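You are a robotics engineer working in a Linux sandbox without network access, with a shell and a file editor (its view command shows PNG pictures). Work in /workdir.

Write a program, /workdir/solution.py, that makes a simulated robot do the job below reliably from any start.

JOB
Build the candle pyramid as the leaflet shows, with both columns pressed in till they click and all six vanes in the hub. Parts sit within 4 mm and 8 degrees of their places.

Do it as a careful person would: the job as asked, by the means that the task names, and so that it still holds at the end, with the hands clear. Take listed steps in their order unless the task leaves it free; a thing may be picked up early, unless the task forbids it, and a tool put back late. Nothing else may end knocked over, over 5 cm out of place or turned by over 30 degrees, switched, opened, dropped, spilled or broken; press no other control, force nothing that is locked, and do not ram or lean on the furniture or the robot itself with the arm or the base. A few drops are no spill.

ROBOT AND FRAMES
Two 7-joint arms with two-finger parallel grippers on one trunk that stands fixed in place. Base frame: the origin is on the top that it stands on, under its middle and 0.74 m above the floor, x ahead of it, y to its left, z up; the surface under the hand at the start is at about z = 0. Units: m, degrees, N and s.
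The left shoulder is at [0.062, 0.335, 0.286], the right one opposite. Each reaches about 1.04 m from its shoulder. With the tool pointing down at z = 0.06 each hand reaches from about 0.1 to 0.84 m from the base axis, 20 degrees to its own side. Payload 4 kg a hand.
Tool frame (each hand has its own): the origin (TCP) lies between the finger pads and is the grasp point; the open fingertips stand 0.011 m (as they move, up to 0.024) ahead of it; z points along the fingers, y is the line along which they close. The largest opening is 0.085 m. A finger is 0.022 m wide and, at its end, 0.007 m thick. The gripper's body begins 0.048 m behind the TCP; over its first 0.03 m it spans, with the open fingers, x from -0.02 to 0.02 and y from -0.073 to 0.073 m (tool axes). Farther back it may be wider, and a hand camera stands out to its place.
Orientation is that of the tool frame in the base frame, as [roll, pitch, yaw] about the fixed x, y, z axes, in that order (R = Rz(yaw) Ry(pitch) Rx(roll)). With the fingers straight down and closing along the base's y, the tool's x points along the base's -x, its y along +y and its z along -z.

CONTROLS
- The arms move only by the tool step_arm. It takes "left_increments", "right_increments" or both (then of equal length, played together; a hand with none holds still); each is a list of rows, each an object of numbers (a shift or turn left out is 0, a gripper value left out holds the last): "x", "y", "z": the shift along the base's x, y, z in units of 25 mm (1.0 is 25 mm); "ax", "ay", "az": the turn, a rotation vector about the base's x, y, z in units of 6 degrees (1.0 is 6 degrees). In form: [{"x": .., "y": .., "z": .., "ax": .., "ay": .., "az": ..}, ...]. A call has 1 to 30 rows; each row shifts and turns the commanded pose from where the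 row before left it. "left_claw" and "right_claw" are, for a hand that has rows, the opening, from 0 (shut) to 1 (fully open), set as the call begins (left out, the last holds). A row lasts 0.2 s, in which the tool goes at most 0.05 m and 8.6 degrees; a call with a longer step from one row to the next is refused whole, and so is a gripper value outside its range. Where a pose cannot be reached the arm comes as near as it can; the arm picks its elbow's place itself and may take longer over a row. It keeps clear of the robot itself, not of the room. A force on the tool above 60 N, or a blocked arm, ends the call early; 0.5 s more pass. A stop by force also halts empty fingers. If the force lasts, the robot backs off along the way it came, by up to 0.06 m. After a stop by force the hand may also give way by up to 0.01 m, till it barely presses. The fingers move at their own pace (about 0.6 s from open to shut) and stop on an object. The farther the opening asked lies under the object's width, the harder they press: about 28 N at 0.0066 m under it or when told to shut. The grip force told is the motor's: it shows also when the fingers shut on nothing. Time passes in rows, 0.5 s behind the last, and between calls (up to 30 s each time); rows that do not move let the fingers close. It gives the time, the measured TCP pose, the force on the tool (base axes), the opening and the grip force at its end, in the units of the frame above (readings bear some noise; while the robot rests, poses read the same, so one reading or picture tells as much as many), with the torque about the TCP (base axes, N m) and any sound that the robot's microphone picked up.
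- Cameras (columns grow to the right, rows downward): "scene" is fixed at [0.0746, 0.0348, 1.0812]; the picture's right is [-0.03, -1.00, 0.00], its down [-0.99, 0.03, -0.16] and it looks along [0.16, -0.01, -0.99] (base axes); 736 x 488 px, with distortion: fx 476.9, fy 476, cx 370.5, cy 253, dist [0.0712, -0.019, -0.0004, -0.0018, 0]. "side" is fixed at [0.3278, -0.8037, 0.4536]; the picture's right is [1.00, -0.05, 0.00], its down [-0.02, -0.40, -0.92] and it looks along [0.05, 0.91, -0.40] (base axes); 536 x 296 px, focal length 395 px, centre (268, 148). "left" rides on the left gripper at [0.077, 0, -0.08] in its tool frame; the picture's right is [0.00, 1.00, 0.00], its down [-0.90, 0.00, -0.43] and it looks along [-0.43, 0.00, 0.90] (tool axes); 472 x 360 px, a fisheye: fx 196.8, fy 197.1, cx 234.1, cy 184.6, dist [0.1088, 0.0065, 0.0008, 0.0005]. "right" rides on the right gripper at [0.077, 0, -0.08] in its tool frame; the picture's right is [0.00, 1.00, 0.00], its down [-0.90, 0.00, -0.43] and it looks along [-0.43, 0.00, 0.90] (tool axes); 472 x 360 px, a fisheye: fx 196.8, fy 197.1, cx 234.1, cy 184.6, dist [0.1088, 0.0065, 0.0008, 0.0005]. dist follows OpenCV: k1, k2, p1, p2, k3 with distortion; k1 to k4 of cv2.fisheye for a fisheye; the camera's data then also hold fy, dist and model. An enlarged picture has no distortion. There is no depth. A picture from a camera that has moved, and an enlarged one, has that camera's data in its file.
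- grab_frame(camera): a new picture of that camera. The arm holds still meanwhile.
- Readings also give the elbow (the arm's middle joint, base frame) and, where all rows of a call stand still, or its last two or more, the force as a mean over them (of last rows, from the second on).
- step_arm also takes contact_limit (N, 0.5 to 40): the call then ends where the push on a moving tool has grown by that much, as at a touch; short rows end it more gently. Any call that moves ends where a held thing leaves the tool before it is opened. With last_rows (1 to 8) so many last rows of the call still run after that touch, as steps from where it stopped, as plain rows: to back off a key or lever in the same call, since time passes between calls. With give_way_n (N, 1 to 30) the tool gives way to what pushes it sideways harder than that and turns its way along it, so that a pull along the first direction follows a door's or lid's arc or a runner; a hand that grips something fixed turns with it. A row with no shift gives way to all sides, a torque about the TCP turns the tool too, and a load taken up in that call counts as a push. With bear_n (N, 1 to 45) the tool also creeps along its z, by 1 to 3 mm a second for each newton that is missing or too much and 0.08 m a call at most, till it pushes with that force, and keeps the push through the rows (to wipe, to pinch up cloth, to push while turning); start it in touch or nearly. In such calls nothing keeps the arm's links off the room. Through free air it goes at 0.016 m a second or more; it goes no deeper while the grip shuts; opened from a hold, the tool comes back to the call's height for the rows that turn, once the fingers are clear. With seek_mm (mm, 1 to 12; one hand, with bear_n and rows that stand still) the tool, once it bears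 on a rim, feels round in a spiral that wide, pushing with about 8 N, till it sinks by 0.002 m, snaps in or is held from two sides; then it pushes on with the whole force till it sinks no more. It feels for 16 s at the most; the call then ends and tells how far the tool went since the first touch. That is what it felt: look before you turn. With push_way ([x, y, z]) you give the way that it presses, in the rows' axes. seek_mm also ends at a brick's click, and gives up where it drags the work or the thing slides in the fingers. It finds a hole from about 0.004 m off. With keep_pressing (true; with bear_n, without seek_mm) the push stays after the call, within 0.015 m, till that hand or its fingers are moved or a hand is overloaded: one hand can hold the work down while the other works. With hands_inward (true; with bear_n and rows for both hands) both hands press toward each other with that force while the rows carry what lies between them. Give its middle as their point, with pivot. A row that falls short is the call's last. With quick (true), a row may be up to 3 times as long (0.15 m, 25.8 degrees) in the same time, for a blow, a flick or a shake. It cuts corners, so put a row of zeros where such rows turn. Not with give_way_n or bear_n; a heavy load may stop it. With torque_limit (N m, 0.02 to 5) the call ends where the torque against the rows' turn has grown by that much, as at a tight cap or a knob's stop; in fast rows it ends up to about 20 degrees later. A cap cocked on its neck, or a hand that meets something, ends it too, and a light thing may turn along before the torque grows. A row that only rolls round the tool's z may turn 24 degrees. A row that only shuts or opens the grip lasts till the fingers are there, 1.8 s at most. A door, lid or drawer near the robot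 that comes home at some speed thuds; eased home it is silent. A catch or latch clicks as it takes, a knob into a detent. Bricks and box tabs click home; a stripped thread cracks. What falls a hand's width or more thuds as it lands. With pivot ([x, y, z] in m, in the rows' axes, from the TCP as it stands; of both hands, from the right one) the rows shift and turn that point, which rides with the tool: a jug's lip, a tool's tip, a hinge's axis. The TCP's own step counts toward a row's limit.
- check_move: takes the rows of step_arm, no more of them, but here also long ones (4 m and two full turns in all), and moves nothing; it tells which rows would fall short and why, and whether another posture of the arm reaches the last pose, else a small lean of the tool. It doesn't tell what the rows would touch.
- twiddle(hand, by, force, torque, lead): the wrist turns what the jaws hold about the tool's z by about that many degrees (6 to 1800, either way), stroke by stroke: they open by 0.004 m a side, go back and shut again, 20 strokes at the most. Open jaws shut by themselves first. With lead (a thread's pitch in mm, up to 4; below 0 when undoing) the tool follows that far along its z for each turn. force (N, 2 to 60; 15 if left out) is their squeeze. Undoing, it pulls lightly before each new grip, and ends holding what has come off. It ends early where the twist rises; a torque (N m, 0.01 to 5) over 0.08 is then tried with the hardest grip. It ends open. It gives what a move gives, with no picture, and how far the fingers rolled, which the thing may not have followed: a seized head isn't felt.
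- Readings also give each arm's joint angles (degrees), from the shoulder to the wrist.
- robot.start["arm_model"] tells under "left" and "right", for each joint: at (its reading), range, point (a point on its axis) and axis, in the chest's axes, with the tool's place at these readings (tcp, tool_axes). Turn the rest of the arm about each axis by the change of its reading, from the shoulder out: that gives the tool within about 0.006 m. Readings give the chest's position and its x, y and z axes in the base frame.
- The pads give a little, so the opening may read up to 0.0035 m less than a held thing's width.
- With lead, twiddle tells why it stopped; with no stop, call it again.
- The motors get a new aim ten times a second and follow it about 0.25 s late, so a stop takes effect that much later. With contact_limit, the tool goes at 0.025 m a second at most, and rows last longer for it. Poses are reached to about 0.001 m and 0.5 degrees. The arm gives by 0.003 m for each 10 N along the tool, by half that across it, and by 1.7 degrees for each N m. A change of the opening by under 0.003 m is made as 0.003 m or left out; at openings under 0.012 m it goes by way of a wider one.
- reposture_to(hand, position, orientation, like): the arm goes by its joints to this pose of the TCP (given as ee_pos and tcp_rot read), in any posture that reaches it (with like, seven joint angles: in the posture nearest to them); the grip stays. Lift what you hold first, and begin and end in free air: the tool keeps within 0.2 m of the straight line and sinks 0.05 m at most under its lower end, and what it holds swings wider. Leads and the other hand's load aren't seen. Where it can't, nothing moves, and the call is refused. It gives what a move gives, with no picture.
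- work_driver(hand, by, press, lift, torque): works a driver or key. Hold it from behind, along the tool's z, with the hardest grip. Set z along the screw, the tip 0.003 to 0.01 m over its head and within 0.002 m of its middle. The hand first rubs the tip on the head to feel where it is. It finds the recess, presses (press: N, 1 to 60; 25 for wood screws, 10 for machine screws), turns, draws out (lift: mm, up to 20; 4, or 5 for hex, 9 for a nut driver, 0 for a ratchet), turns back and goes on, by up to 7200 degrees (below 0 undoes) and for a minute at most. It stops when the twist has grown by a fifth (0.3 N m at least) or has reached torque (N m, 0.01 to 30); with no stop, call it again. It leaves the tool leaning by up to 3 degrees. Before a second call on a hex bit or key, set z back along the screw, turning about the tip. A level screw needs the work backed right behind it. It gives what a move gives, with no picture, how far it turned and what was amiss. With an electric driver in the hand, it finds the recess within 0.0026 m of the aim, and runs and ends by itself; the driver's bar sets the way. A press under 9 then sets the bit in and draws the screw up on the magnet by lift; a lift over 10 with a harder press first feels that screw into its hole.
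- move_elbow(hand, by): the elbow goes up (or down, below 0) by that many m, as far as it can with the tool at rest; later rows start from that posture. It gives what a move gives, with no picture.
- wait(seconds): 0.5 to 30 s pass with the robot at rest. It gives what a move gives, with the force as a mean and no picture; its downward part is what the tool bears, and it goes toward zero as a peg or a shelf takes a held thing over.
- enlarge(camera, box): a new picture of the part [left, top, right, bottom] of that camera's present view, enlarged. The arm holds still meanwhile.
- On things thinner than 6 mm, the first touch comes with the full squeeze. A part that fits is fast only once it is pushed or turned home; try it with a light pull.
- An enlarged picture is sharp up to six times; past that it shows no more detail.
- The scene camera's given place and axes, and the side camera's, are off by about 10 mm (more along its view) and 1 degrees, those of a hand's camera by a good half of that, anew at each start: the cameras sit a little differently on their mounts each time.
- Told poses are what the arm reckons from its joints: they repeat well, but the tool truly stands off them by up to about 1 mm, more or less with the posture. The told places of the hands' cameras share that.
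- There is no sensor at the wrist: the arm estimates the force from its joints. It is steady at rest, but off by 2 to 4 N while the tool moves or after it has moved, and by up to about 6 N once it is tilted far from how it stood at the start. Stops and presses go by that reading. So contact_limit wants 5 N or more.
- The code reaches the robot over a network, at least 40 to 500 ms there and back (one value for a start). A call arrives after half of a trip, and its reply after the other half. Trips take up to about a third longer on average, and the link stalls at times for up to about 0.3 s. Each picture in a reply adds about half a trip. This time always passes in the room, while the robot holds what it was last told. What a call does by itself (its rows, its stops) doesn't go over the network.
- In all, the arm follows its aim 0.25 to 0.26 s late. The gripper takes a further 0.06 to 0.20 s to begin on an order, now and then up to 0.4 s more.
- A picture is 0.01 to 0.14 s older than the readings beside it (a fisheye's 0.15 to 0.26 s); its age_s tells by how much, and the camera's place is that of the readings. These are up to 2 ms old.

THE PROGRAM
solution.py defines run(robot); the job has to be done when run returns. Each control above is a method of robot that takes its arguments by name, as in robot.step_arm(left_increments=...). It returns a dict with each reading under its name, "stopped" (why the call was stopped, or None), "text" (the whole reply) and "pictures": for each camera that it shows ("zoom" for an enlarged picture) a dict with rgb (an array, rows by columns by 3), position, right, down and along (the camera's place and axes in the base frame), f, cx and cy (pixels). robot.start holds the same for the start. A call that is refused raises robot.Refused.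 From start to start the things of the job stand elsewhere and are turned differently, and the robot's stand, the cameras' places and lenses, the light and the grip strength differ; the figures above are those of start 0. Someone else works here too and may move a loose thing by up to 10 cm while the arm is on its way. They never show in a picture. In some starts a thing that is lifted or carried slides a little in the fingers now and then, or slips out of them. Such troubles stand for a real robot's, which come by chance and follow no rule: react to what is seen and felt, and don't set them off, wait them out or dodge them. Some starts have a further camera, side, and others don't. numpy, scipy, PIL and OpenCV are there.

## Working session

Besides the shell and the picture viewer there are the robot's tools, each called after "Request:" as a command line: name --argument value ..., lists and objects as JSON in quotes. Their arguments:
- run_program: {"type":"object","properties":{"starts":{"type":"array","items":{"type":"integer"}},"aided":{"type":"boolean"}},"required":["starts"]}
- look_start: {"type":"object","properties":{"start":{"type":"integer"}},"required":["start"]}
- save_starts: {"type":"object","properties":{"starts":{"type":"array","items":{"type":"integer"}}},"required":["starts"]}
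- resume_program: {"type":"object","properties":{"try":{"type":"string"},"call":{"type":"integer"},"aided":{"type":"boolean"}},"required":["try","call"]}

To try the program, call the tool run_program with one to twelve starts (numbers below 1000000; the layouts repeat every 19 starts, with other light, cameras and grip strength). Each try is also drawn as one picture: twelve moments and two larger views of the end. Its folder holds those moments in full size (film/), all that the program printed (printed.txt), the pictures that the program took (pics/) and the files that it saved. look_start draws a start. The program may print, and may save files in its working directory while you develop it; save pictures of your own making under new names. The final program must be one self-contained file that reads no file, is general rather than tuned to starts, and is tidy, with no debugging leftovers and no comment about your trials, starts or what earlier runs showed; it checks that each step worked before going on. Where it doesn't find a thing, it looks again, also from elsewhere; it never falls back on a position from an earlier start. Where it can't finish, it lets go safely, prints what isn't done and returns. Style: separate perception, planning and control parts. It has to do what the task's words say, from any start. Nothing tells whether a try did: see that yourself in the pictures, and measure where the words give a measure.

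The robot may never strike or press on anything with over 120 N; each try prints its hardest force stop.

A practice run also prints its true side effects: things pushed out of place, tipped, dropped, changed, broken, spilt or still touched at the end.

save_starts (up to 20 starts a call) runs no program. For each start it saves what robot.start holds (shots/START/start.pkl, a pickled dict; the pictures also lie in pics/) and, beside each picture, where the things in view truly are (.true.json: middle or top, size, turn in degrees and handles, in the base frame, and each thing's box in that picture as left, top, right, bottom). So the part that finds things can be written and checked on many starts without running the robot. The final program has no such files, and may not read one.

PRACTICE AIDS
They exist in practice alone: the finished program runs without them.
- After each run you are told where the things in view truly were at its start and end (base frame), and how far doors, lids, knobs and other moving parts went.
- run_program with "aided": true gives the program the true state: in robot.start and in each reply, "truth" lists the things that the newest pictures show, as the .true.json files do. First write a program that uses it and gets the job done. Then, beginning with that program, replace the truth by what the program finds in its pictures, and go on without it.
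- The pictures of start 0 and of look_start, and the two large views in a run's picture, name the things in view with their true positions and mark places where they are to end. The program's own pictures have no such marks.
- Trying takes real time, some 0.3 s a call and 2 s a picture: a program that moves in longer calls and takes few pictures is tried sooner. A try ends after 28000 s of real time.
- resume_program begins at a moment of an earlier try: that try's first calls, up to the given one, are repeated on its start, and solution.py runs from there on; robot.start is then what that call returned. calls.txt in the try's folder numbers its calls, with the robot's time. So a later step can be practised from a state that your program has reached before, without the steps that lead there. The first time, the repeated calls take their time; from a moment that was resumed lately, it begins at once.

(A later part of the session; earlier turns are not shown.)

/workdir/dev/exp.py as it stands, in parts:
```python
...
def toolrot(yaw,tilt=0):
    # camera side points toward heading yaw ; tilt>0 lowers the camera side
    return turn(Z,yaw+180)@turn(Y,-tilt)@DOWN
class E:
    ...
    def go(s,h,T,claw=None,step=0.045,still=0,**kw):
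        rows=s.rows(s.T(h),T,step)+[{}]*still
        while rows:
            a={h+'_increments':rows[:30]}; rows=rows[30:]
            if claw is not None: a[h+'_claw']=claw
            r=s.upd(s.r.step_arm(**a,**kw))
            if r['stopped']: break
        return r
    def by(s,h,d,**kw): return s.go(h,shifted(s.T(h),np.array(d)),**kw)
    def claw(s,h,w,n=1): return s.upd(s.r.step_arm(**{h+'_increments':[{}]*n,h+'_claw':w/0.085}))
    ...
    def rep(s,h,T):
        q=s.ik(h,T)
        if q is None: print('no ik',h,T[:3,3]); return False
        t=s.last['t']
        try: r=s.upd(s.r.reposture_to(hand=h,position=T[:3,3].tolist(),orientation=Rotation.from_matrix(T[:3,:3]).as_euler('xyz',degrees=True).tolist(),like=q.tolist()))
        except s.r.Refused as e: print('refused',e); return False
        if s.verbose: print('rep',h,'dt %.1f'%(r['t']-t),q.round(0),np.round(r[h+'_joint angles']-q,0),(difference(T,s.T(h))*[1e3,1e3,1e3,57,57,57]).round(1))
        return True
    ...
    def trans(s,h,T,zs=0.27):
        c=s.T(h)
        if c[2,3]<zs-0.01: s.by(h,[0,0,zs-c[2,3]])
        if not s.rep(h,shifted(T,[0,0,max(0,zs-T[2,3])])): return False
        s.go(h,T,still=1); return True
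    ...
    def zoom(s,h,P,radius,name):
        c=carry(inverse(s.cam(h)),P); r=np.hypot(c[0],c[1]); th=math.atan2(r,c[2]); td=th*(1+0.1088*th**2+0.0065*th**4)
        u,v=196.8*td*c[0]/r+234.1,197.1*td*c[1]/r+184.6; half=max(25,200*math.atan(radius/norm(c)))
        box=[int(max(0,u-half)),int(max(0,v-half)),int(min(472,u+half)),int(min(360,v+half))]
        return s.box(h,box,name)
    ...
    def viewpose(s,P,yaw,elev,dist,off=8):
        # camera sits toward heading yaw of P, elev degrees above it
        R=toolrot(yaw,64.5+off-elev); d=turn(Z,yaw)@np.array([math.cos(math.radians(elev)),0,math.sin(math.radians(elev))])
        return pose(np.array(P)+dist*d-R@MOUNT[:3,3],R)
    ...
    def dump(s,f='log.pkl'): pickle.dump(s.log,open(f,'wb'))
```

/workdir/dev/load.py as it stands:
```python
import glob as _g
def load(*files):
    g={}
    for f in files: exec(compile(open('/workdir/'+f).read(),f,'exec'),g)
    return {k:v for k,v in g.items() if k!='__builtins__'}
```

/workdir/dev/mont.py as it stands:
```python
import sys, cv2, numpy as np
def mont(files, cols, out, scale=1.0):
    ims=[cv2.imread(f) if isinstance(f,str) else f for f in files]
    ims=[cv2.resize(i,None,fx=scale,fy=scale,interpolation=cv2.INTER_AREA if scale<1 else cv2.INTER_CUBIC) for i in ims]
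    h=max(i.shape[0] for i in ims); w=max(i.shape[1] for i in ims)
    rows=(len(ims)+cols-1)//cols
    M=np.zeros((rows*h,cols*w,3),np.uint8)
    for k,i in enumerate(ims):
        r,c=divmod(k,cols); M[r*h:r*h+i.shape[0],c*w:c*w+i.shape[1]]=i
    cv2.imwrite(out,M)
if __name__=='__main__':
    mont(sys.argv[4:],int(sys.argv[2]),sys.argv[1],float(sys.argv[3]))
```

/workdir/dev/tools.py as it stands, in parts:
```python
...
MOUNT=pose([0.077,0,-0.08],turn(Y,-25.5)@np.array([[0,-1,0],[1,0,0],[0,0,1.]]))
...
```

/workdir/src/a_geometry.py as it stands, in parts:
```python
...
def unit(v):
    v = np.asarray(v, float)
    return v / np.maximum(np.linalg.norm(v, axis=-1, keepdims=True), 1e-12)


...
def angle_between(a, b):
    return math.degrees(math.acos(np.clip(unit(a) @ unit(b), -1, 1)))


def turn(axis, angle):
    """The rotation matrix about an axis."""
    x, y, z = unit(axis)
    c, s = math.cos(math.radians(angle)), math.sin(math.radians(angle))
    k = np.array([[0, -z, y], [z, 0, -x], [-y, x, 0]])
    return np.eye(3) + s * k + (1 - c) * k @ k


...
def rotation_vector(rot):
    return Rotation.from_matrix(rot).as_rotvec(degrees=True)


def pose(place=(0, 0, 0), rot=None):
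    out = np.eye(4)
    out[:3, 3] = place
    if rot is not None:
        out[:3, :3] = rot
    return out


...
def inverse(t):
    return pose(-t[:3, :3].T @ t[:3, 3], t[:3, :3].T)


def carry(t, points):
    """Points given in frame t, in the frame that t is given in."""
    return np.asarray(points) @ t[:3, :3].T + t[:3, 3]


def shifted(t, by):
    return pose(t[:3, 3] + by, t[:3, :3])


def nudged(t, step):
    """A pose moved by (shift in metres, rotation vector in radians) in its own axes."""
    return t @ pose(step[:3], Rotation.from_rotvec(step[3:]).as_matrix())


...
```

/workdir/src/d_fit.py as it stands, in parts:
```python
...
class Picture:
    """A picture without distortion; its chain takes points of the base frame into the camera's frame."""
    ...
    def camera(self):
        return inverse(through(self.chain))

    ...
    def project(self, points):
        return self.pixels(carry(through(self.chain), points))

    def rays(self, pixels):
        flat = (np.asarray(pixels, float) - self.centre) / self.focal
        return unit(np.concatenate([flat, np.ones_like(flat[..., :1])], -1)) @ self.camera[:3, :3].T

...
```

Request:
run_program --starts '[0]'

```text
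start 0: the program ran to its end; ended at 141 s after 76 calls; force stops 0; side effects: none; picture: runs/006_start0/film.png
truly, at the start (base frame, m): round pyramid base middle [0.332, 0.002, 0.015], turned -89.0 degrees; red column knob middle [0.159, -0.2, 0.009], turned 133.0 degrees; red column knob middle [0.101, -0.243, 0.009], turned 70.0 degrees; white turntable middle [0.57, -0.209, 0.095], turned -176.0 degrees; small toadstool middle [0.509, -0.014, 0.018], turned -162.0 degrees; small fir tree middle [0.218, -0.131, 0.027], turned -27.0 degrees; small fir tree middle [0.204, -0.3, 0.027], turned -117.0 degrees; red candle middle [0.379, -0.257, 0.034], turned -91.0 degrees; red candle middle [0.378, -0.312, 0.034], turned -91.0 degrees; red candle middle [0.439, -0.258, 0.034], turned -91.0 degrees; red candle middle [0.438, -0.313, 0.034], turned -91.0 degrees; cross bar middle [0.484, 0.008, 0.005], turned -94.0 degrees; red vane hub middle [0.135, -0.126, 0.011], turned 92.0 degrees; wooden vane middle [0.423, 0.416, 0.006], turned 151.0 degrees; wooden vane middle [0.16, 0.268, 0.006], turned 5.0 degrees; wooden vane middle [0.201, 0.16, 0.007], turned -102.0 degrees
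truly, at the end (base frame, m): round pyramid base middle [0.332, 0.002, 0.015], turned -89.0 degrees; red column knob middle [0.159, -0.2, 0.009], turned 133.0 degrees; red column knob middle [0.101, -0.243, 0.009], turned 70.0 degrees; white turntable middle [0.57, -0.209, 0.095], turned -176.0 degrees; small toadstool middle [0.509, -0.014, 0.018], turned -162.0 degrees; small fir tree middle [0.218, -0.131, 0.027], turned -27.0 degrees; small fir tree middle [0.204, -0.3, 0.027], turned -117.0 degrees; red candle middle [0.379, -0.257, 0.034], turned -91.0 degrees; red candle middle [0.378, -0.312, 0.034], turned -91.0 degrees; red candle middle [0.439, -0.258, 0.034], turned -91.0 degrees; red candle middle [0.438, -0.313, 0.034], turned -91.0 degrees; cross bar middle [0.484, 0.008, 0.005], turned -94.0 degrees; red vane hub middle [0.135, -0.126, 0.011], turned 92.0 degrees; wooden vane middle [0.423, 0.416, 0.006], turned 151.0 degrees; wooden vane middle [0.16, 0.268, 0.006], turned 5.0 degrees; wooden vane middle [0.201, 0.16, 0.007], turned -102.0 degrees
no ik left [0.2782 0.192  0.27  ]
no ik left [ 0.549  -0.1914  0.27  ]
```

```bash
cd /workdir/dev && cat >> tools.py <<'E'
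MERR={'left':[0.25,-1.28,3.2,-0.25,0.09,-0.2],'right':[3.07,-0.2,-2.8,0.36,0.05,-0.21]}
OFF={'left':[0.39,-0.79,-0.54],'right':[-0.47,0.35,0]}
def mount0(h): return nudged(MOUNT,np.array(MERR[h])/[1e3,1e3,1e3,57.3,57.3,57.3])
def pic0(p,w=None):
    h=p['hand']; return Picture(p,[inverse(mount0(h))]+([w] if w else [])+[inverse(p['T'][h]),pose(np.array(OFF[h])*1e-3)])
def ortho(pic,T,xr,yr,res,grid=5,lab=2):
    """resample the picture on the plane z=0 of T; ranges in mm"""
    xs=np.arange(xr[0],xr[1],res); ys=np.arange(yr[1],yr[0],-res)
    G=np.stack([*np.meshgrid(xs,ys),np.zeros((len(ys),len(xs)))],-1)*1e-3
    px=pic.project(carry(T,G.reshape(-1,3))).reshape(len(ys),len(xs),2).astype(np.float32)
    im=cv2.remap(pic.rgb[:,:,::-1].copy(),px[...,0],px[...,1],cv2.INTER_CUBIC); ov=im.copy()
    for x in np.arange(math.ceil(xr[0]/grid)*grid,xr[1],grid):
        u=int(round((x-xr[0])/res)); cv2.line(ov,(u,0),(u,len(ys)),(255,255,0),1)
    for y in np.arange(math.ceil(yr[0]/grid)*grid,yr[1],grid):
        v=int(round((yr[1]-y)/res)); cv2.line(ov,(0,v),(len(xs),v),(255,255,0),1)
    im=cv2.addWeighted(im,0.75,ov,0.25,0)
    for x in np.arange(math.ceil(xr[0]/grid/lab)*grid*lab,xr[1],grid*lab): cv2.putText(im,'%g'%x,(int((x-xr[0])/res)-8,len(ys)-3),0,0.4,(255,0,0),1)
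    for y in np.arange(math.ceil(yr[0]/grid/lab)*grid*lab,yr[1],grid*lab): cv2.putText(im,'%g'%y,(1,int((yr[1]-y)/res)+4),0,0.4,(255,0,0),1)
    return im
def facing(pic,P):
    d=pic.camera[:3,3]-P; d[2]=0; d=unit(d); return pose(P,np.stack([np.cross(Z,d),Z,d],1))
def hcat(ims,out):
    h=max(i.shape[0] for i in ims); cv2.imwrite(out,np.hstack([np.pad(i,((0,h-i.shape[0]),(0,4),(0,0))) for i in ims]))
import inspect
def defaults(f): return {k:float(v.default) for k,v in inspect.signature(f).parameters.items()}
E
cat > v1.py <<'E'
from load import load
globals().update(load('src/a_geometry.py','src/b_shapes_core.py','src/d_fit.py','dev/tools.py'))
L=pickle.load(open('/workdir/runs/006_start0/log.pkl','rb'))
print([(i,p['name']) for i,p in enumerate(L)])
mont([p['rgb'][::-1,::-1,::-1].copy() for p in L[:20]],5,'../view/a.png',0.62)
g=[p for p in L if p['name'].startswith('grip')]
ims=[]
for p in g:
    T=p['T']['right']; F=T@pose(rot=np.stack([X,-Z,Y],1)) if '180' in p['name'] else T@pose(rot=np.stack([Y,-Z,-X],1))
    ims.append(ortho(pic0(p),F,(-110,110),(-30,200),0.45,10,2))
hcat(ims,'../view/b.png')
E
python3 v1.py
```

```text
[(0, 'vane3'), (1, 'vane3'), (2, 'vane3'), (3, 'vane4'), (4, 'vane1'), (5, 'vane1'), (6, 'vane1'), (7, 'vane1'), (8, 'tree'), (9, 'hub'), (10, 'knob'), (11, 'hub'), (12, 'rack'), (13, 'bar'), (14, 'bar'), (15, 'toad'), (16, 'holder'), (17, 'holder'), (18, 'column'), (19, 'candle'), (20, 'turntable'), (21, 'grip180_40'), (22, 'arm180'), (23, 'grip-90_85'), (24, 'grip-90_10'), (25, 'arm-90'), (26, 'pads')]
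```

View /workdir/view/a.png

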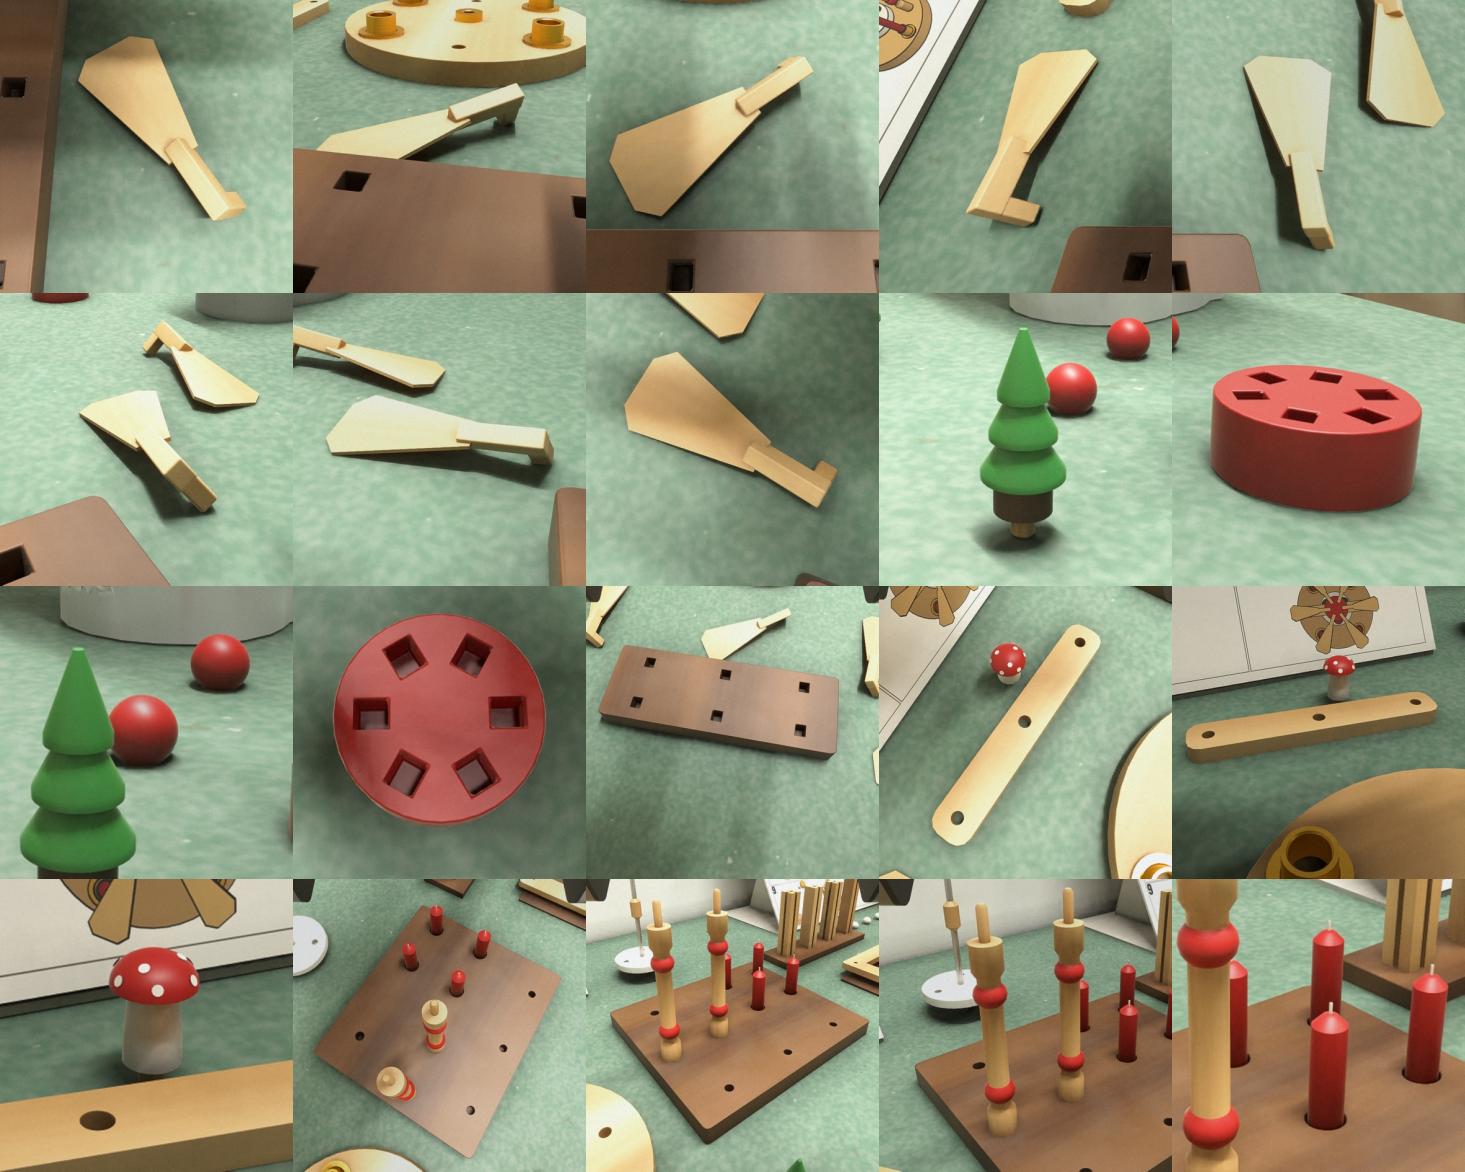

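View /workdir/view/b.png

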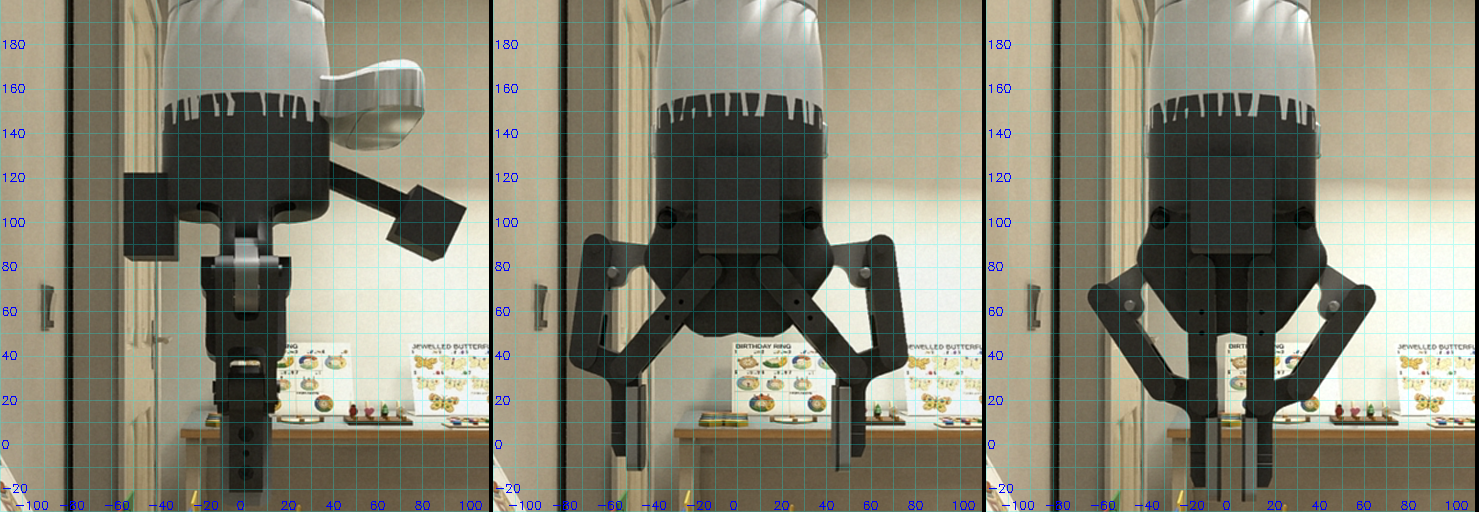

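```bash
cd /workdir/dev && cat > v2.py <<'E'
from load import load
globals().update(load('src/a_geometry.py','src/b_shapes_core.py','src/d_fit.py','dev/tools.py'))
L=pickle.load(open('/workdir/runs/006_start0/log.pkl','rb'))
P=[pic0(p) for p in L]
def tri(obs):
    A=np.zeros((3,3));b=np.zeros(3)
    for i,px in obs:
        d=P[i].rays(px); o=P[i].camera[:3,3]; M=np.eye(3)-np.outer(d,d); A+=M; b+=M@o
    return np.linalg.solve(A,b)
def mpx(i,x,y):
    r,c=divmod(i,5); return (i,[471-(x-c*293)/0.62,471-(y-r*293)/0.62])
if __name__=='__main__':
    c1=tri([mpx(16,384,1076),mpx(18,974,903)]); c2=tri([mpx(16,434,1007),mpx(18,1067,888)]); ca=tri([mpx(16,458,974),mpx(19,1330,1002)])
    print(c1,c2,ca)
    ims=[ortho(P[8],facing(P[8],np.array([.218,-.131,0])),(-15,15),(-3,57),0.09),
     ortho(P[15],facing(P[15],np.array([.509,-.014,0])),(-15,15),(-3,42),0.09),
     ortho(P[19],facing(P[19],ca*[1,1,0]),(-12,12),(10,70),0.09),
     ortho(P[18],facing(P[18],c2*[1,1,0]),(-15,15),(5,85),0.12),
     ortho(P[18],facing(P[18],c2*[1,1,0]),(-15,15),(85,165),0.12),
     ortho(P[20],facing(P[20],np.array([.57,-.209,0])),(-42,42),(-5,195),0.3,10,1)]
    hcat(ims,'../view/a.png')
E
python3 v2.py
```

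```text
[ 0.371 -0.137  0.164] [ 0.366 -0.19   0.164] [ 0.378 -0.255  0.07 ]
```

View /workdir/view/a.png

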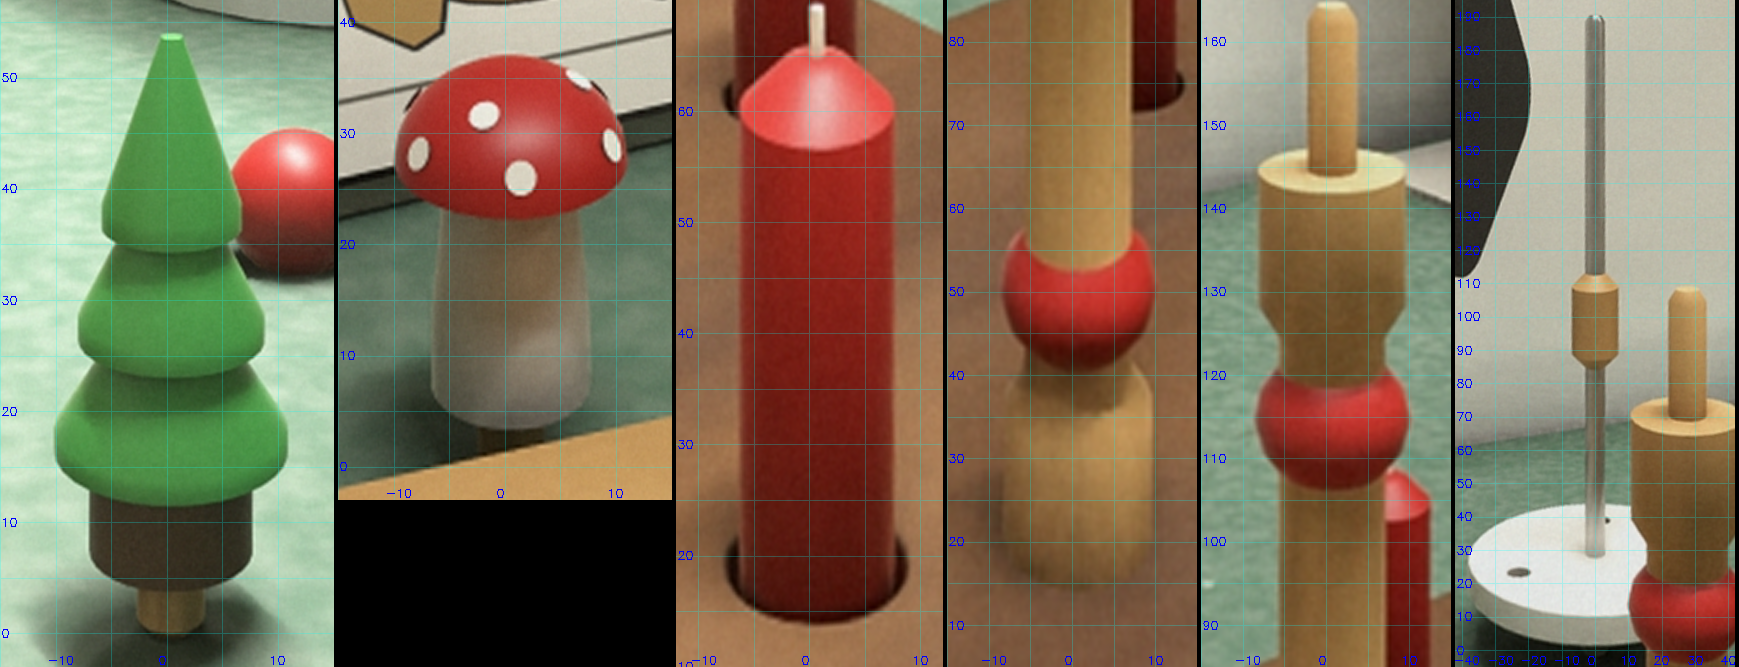

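```bash
cd /workdir && cat > dev/e3.py <<'E'
def run(robot):
    e=E(robot); e.verbose=False
    S=np.array([0.36,-0.16,0.33])
    e.trans('left',e.viewpose(S-[0,0,0.05],100,0,0.26))
    def show(name,xy,ztip,yaw,w0,length,under=False,back=True):
        T=pose([xy[0]+0.0004,xy[1]-0.0004,ztip+0.024],toolrot(yaw))
        e.claw('right',w0)
        e.go('right',pose([xy[0],xy[1],0.3],toolrot(yaw)))
        e.go('right',shifted(T,[0,0,0.03])); e.go('right',T,step=0.015)
        print(name,'at',dd(T,e.T('right')).round(1))
        e.claw('right',0); print(' grip',e.last['right_opening'],e.last['right_finger_force'],e.last['right_wrist_force'])
        e.by('right',[0,0,0.03],step=0.01); print(' lifted',e.last['right_opening'],e.last['right_wrist_force'])
        e.go('right',shifted(T,[0,0,0.33-T[2,3]]))
        e.go('right',pose(S,toolrot(180)),still=1)
        e.zoom('left',S-[0,0,0.024+ztip-0.015],0.022 if name!='turntable' else 0.042,name)
        e.zoom('right',S-[0,0,0.024+ztip/2],0.035+ztip/3,name+'_own')
        if under:
            e.go('right',pose(S-[0,0,0.03],turn(X,40)@toolrot(180)),still=1)
            e.zoom('left',carry(e.T('right'),[0,0,0.024+ztip]),under,name+'_under')
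        e.go('right',pose([xy[0],xy[1],0.33],toolrot(yaw)))
        e.go('right',shifted(T,[0,0,0.03])); e.go('right',shifted(T,[0,0,-0.002]),step=0.005,contact_limit=6)
        print(' down',dd(T,e.T('right')).round(1),e.last['right_wrist_force'])
        e.claw('right',w0)
        e.go('right',shifted(T,[0,0,0.3-T[2,3]]))
    e.rep('right',pose([0.37,-0.25,0.3],toolrot(180)))
    show('column',(0.3668,-0.1905),0.122,180,0.04,0.1)
    show('candle',(0.379,-0.257),0.04,-160,0.035,0.06)
    show('turntable',(0.57,-0.209),0.16,180,0.03,0.19,0.05)
    show('toad',(0.509,-0.014),0.018,180,0.04,0.035)
    show('hub',(0.135,-0.126),0.008,-120,0.08,0.02,0.035) if 0 else None
    e.rep('right',pose([0.35,-0.35,0.3],toolrot(180)))
    e.dump()
    # the left hand takes the things near the right shoulder
    e.trans('right',e.viewpose(np.array([0.36,0.1,0.28]),-100,0,0.26))
    S=np.array([0.36,0.1,0.33])
    for name,xy,ztip,w0,rad in (('tree',(0.218,-0.131),0.012,0.04,0.03),('knob',(0.159,-0.2),0.005,0.04,0.015),('hub',(0.135,-0.126),0.008,0.08,0.035)):
        T=pose([xy[0]-0.0004,xy[1]+0.0008,ztip+(0.024 if name!='hub' else 0.02)],toolrot(90))
        e.claw('left',w0)
        if name=='tree': e.trans('left',pose([xy[0],xy[1],0.15],toolrot(90)))
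        e.go('left',pose([xy[0],xy[1],0.15],toolrot(90)))
        e.go('left',shifted(T,[0,0,0.03])); e.go('left',T,step=0.015)
        e.claw('left',0); print(name,' grip',e.last['left_opening'],e.last['left_finger_force'],e.last['left_wrist_force'])
        e.by('left',[0,0,0.15]); e.go('left',pose(S,toolrot(180)),still=1)
        e.zoom('right',S-[0,0,0.025],rad,name); e.zoom('left',S-[0,0,0.02],0.035,name+'_own')
        e.go('left',pose(S,turn(X,-50)@toolrot(180)),still=1)
        e.zoom('right',carry(e.T('left'),[0,0,0.025]),rad,name+'_under')
        e.go('left',shifted(T,[0,0,0.15]))
        e.go('left',shifted(T,[0,0,0.01])); e.go('left',shifted(T,[0,0,-0.002]),step=0.005,contact_limit=6)
        print(' down',dd(T,e.T('left')).round(1),e.last['left_wrist_force'])
        e.claw('left',w0); e.by('left',[0,0,0.12])
    e.dump()
def dd(a,b): return np.r_[(b[:3,3]-a[:3,3])*1e3,rotation_vector(b[:3,:3]@a[:3,:3].T)]
E
cat src/a_geometry.py dev/kin.py dev/exp.py dev/e3.py > solution.py
```

```text
(no output)
```

Request:
run_program --starts '[0]'

```text
start 0: the program ran to its end; ended at 174 s after 118 calls; force stops 0; side effects: none; picture: runs/007_start0/film.png
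truly, at the start (base frame, m): round pyramid base middle [0.332, 0.002, 0.015], turned -89.0 degrees; red column knob middle [0.159, -0.2, 0.009], turned 133.0 degrees; red column knob middle [0.101, -0.243, 0.009], turned 70.0 degrees; white turntable middle [0.57, -0.209, 0.095], turned -176.0 degrees; small toadstool middle [0.509, -0.014, 0.018], turned -162.0 degrees; small fir tree middle [0.218, -0.131, 0.027], turned -27.0 degrees; small fir tree middle [0.204, -0.3, 0.027], turned -117.0 degrees; red candle middle [0.379, -0.257, 0.034], turned -91.0 degrees; red candle middle [0.378, -0.312, 0.034], turned -91.0 degrees; red candle middle [0.439, -0.258, 0.034], turned -91.0 degrees; red candle middle [0.438, -0.313, 0.034], turned -91.0 degrees; cross bar middle [0.484, 0.008, 0.005], turned -94.0 degrees; red vane hub middle [0.135, -0.126, 0.011], turned 92.0 degrees; wooden vane middle [0.423, 0.416, 0.006], turned 151.0 degrees; wooden vane middle [0.16, 0.268, 0.006], turned 5.0 degrees; wooden vane middle [0.201, 0.16, 0.007], turned -102.0 degrees
truly, at the end (base frame, m): round pyramid base middle [0.332, 0.002, 0.015], turned -89.0 degrees; red column knob middle [0.159, -0.201, 0.009], turned 134.0 degrees; red column knob middle [0.101, -0.243, 0.009], turned 70.0 degrees; white turntable middle [0.555, -0.21, 0.084], turned -166.0 degrees; small toadstool middle [0.509, -0.014, 0.018], turned -162.0 degrees; small fir tree middle [0.218, -0.131, 0.027], turned -27.0 degrees; small fir tree middle [0.204, -0.3, 0.027], turned -117.0 degrees; red candle middle [0.379, -0.257, 0.034], turned -91.0 degrees; red candle middle [0.378, -0.312, 0.034], turned -91.0 degrees; red candle middle [0.439, -0.258, 0.034], turned -91.0 degrees; red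 candle middle [0.438, -0.313, 0.034], turned -91.0 degrees; cross bar middle [0.484, 0.008, 0.005], turned -94.0 degrees; red vane hub middle [0.135, -0.127, 0.011], turned 92.0 degrees; wooden vane middle [0.423, 0.416, 0.006], turned 151.0 degrees; wooden vane middle [0.16, 0.268, 0.006], turned 5.0 degrees; wooden vane middle [0.201, 0.16, 0.007], turned -102.0 degrees
 would meet the other arm; short by 0.006 m and 2.0 degrees)']
  >> None ['left hand out of reach, approached as far as the arm can: row 1 (row 1: the arm would meet the other arm; short by 0.036 m and 3.0 degrees)']
  >> None ['left hand out of reach, approached as far as the arm can: row 1 (row 1: the arm would meet the other arm; short by 0.014 m and 1.0 degrees)']
tree  grip 0.0 19.5 [-3.3, 4.0, -0.6]
  >> stopped in row 4 (left hand): the arm was blocked (hand on the other arm); the commanded pose is now the measured one ['stopped in row 4 (left hand): the arm was blocked (hand on the other arm); the commanded pose is now the measured one']
  >> stopped in row 13 (right hand): the arm was blocked (hand on the other arm); the commanded pose is now the measured one ['stopped in row 13 (right hand): the arm was blocked (hand on the other arm); the commanded pose is now the measured one']
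  >> stopped in row 4 (right hand): the arm was blocked (hand on the other arm); the commanded pose is now the measured one ['left hand out of reach, approached as far as the arm can: row 3 (row 3: the arm would meet the other arm; short by 0.018 m and 2.0 degrees)', 'stopped in row 4 (right hand): the arm was blocked (hand on the other arm); the commanded pose is now the measured one']
  >> stopped in row 3 (left hand): the force on the tool changed by as much as was asked (hand on the other arm); the commanded pose now lies on the row's line, as far along as the tool got ["stopped in row 3 (left hand): the force on the tool changed by as much as was asked (hand on the other arm); the commanded pose now lies on the row's line, as far along as the tool got"]
 down [ 27.8  25.5 125.2 -11.7   3.3   9.6] [-1.5, 3.9, 0.6]
  >> stopped in row 5 (right hand): the arm was blocked (hand on the other arm); the commanded pose is now the measured one ['stopped in row 5 (right hand): the arm was blocked (hand on the other arm); the commanded pose is now the measured one']
knob  grip 0.0187 27.6 [-0.9, 2.0, 0.4]
 down [ 0.1  0.2 -1.3  0.2  0.1  0.2] [-1.0, 0.9, 1.1]
hub  grip 0.0552 26.8 [-1.8, 1.1, 0.6]
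  >> stopped in row 3 (left hand): the force on the tool changed by as much as was asked; the commanded pose now lies on the row's line, as far along as the tool got ["stopped in row 3 (left hand): the force on the tool changed by as much as was asked; the commanded pose now lies on the row's line, as far along as the tool got"]
 down [-0.2 -1.   0.2  0.2 -0.3  0.5] [-0.5, 1.9, 1.5]
```

```bash
cd /workdir/dev && head -30 ../runs/007_start0/printed.txt | cut -c1-200; cat > v3.py <<'E'
from load import load
globals().update(load('src/a_geometry.py','src/b_shapes_core.py','src/d_fit.py','dev/tools.py'))
L=pickle.load(open('/workdir/runs/007_start0/log.pkl','rb'))
print([(i,p['name']) for i,p in enumerate(L)])
mont([p['rgb'][::-1,::-1,::-1].copy() for p in L if not p['name'].startswith('tree')],5,'../view/a.png',0.62)
E
python3 v3.py
```

```text
column at [-0.8 -0.3  0.1 -0.   0.1  0.1]
 grip 0.018 27.6 [0.5, -0.8, 1.8]
 lifted 0.018 [-1.3, -1.4, -0.6]
  >> stopped in row 7 (right hand): the force on the tool changed by as much as was asked; the commanded pose now lies on the row's line, as far along as the tool got ["stopped in row 7 (right hand): 
 down [ 0.5 -0.3  0.2 -0.2  0.   0. ] [-3.0, 0.6, 1.7]
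candle at [ 0.5  0.4 -0.9  0.1 -0.3 -0.1]
 grip 0.0139 28.0 [-1.0, 0.0, -1.3]
 lifted 0.0139 [0.4, -0.9, 0.9]
 down [ 1.   0.1 -0.4 -0.1  0.2  0.2] [-1.2, -2.1, 5.4]
turntable at [-0.7  0.  -0.6 -0.1 -0.2 -0. ]
 grip 0.006 25.9 [0.3, -0.2, 1.3]
 lifted 0.006 [0.2, -1.2, -1.2]
 down [ 0.2 -0.2 -2.2 -0.1 -0.2 -0.1] [0.3, -2.1, -0.2]
  >> None ['right hand out of reach, approached as far as the arm can: row 4 (row 4: joint 1 at its end (1 is at the shoulder); short by 0.015 m and 0.0 degrees)']
  >> None ['right hand out of reach, approached as far as the arm can: row 3 (row 3: joint 1 at its end (1 is at the shoulder); short by 0.021 m and 1.0 degrees)']
  >> None ['right hand out of reach, approached as far as the arm can: row 3 (row 3: joint 1 at its end (1 is at the shoulder); short by 0.011 m and 0.0 degrees)']
toad at [  9.1 -27.2 133.5   0.4  -0.1  -0.5]
 grip 0.0 22.0 [-0.2, 0.1, 0.1]
 lifted 0.0 [-1.7, -1.7, 1.8]
  >> None ['right hand out of reach, approached as far as the arm can: row 1 (row 1: joint 1 at its end (1 is at the shoulder); short by 0.043 m and 1.0 degrees)']
  >> None ['right hand out of reach, approached as far as the arm can: row 4 (row 4: joint 1 at its end (1 is at the shoulder); short by 0.014 m and 0.0 degrees)']
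  >> None ['right hand out of reach, approached as far as the arm can: row 3 (row 3: joint 1 at its end (1 is at the shoulder); short by 0.034 m and 1.0 degrees)']
  >> None ['right hand out of reach, approached as far as the arm can: row 9 (row 9: joint 1 at its end (1 is at the shoulder); short by 0.006 m and 1.0 degrees)']
  >> None ['right hand out of reach, approached as far as the arm can: row 7 (row 7: joint 1 at its end (1 is at the shoulder); short by 0.006 m and 1.0 degrees)']
 down [-12.8 -20.  125.7   1.3  -0.4  -1.2] [1.5, -0.4, -0.1]
  >> None ['right hand out of reach, approached as far as the arm can: row 1 (row 1: joint 1 at its end (1 is at the shoulder); short by 0.033 m and 1.0 degrees)']
refused it found no way there; nothing moved
  >> None ['left hand out of reach, approached as far as the arm can: row 9 (row 9: the arm would meet the other arm; short by 0.006 m and 2.0 degrees)']
  >> None ['left hand out of reach, approached as far as the arm can: row 1 (row 1: the arm would meet the other arm; short by 0.036 m and 3.0 degrees)']
  >> None ['left hand out of reach, approached as far as the arm can: row 1 (row 1: the arm would meet the other arm; short by 0.014 m and 1.0 degrees)']
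[(0, 'column'), (1, 'column_own'), (2, 'candle'), (3, 'candle_own'), (4, 'turntable'), (5, 'turntable_own'), (6, 'turntable_under'), (7, 'toad'), (8, 'toad_own'), (9, 'tree'), (10, 'tree_own'), (11, 'tree_under'), (12, 'knob'), (13, 'knob_own'), (14, 'knob_under'), (15, 'hub'), (16, 'hub_own'), (17, 'hub_under')]
```

View /workdir/view/a.png

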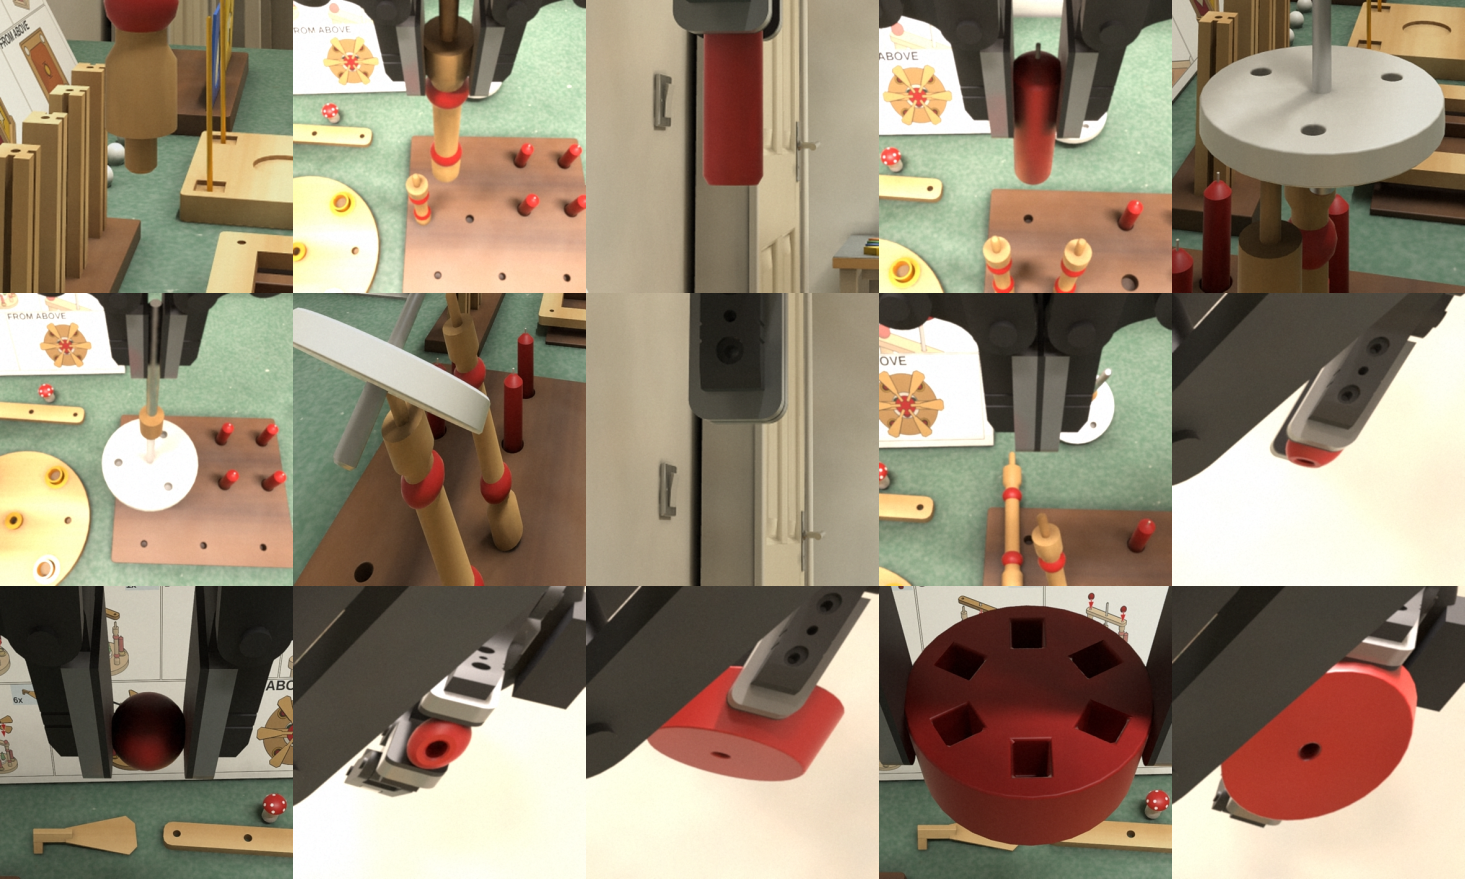

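```bash
cd /workdir/dev && cat > v4.py <<'E'
from load import load
globals().update(load('src/a_geometry.py','src/b_shapes_core.py','src/d_fit.py','dev/tools.py'))
L=pickle.load(open('/workdir/runs/007_start0/log.pkl','rb'))
P=[pic0(p) for p in L]
def tcp(i,h): return shifted(L[i]['T'][h],-np.array(OFF[h])*1e-3)
def side(i,h,ztip,xr,yr,res):
    T=tcp(i,h); o=carry(T,[0,0,0.024+ztip]); up=-T[:3,2]; d=P[i].camera[:3,3]-o; d=unit(d-up*(d@up))
    print(i,'view elev',90-angle_between(up,P[i].camera[:3,3]-o))
    return ortho(P[i],pose(o,np.stack([np.cross(up,d),up,d],1)),xr,yr,res)
def under(i,h,ztip,r,res):
    T=tcp(i,h); return ortho(P[i],T@pose([0,0,0.024+ztip]),(-r,r),(-r,r),res)
hcat([side(0,'right',.122,(-14,14),(0,40),0.1),side(2,'right',.04,(-12,12),(0,40),0.1),side(6,'right',.16,(-15,40),(-5,40),0.11),under(14,'left',.005,12,0.07),under(17,'left',.008,12,0.07)],'../view/a.png')
L=pickle.load(open('/workdir/runs/006_start0/log.pkl','rb'))
P=[pic0(p) for p in L]
T=L[26]['T']['right']
hcat([ortho(P[7],pose([.201,.16,.01],turn(Z,-102)),(-55,55),(-30,30),0.15),ortho(P[6],pose([.201,.16,0],turn(Z,-102)@turn(X,90)),(-55,55),(-15,35),0.15)],'../view/b.png')
E
python3 v4.py
```

```text
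0 view elev 20.35437762807078
2 view elev 3.2005803436750853
6 view elev 1.8414077212609214
```

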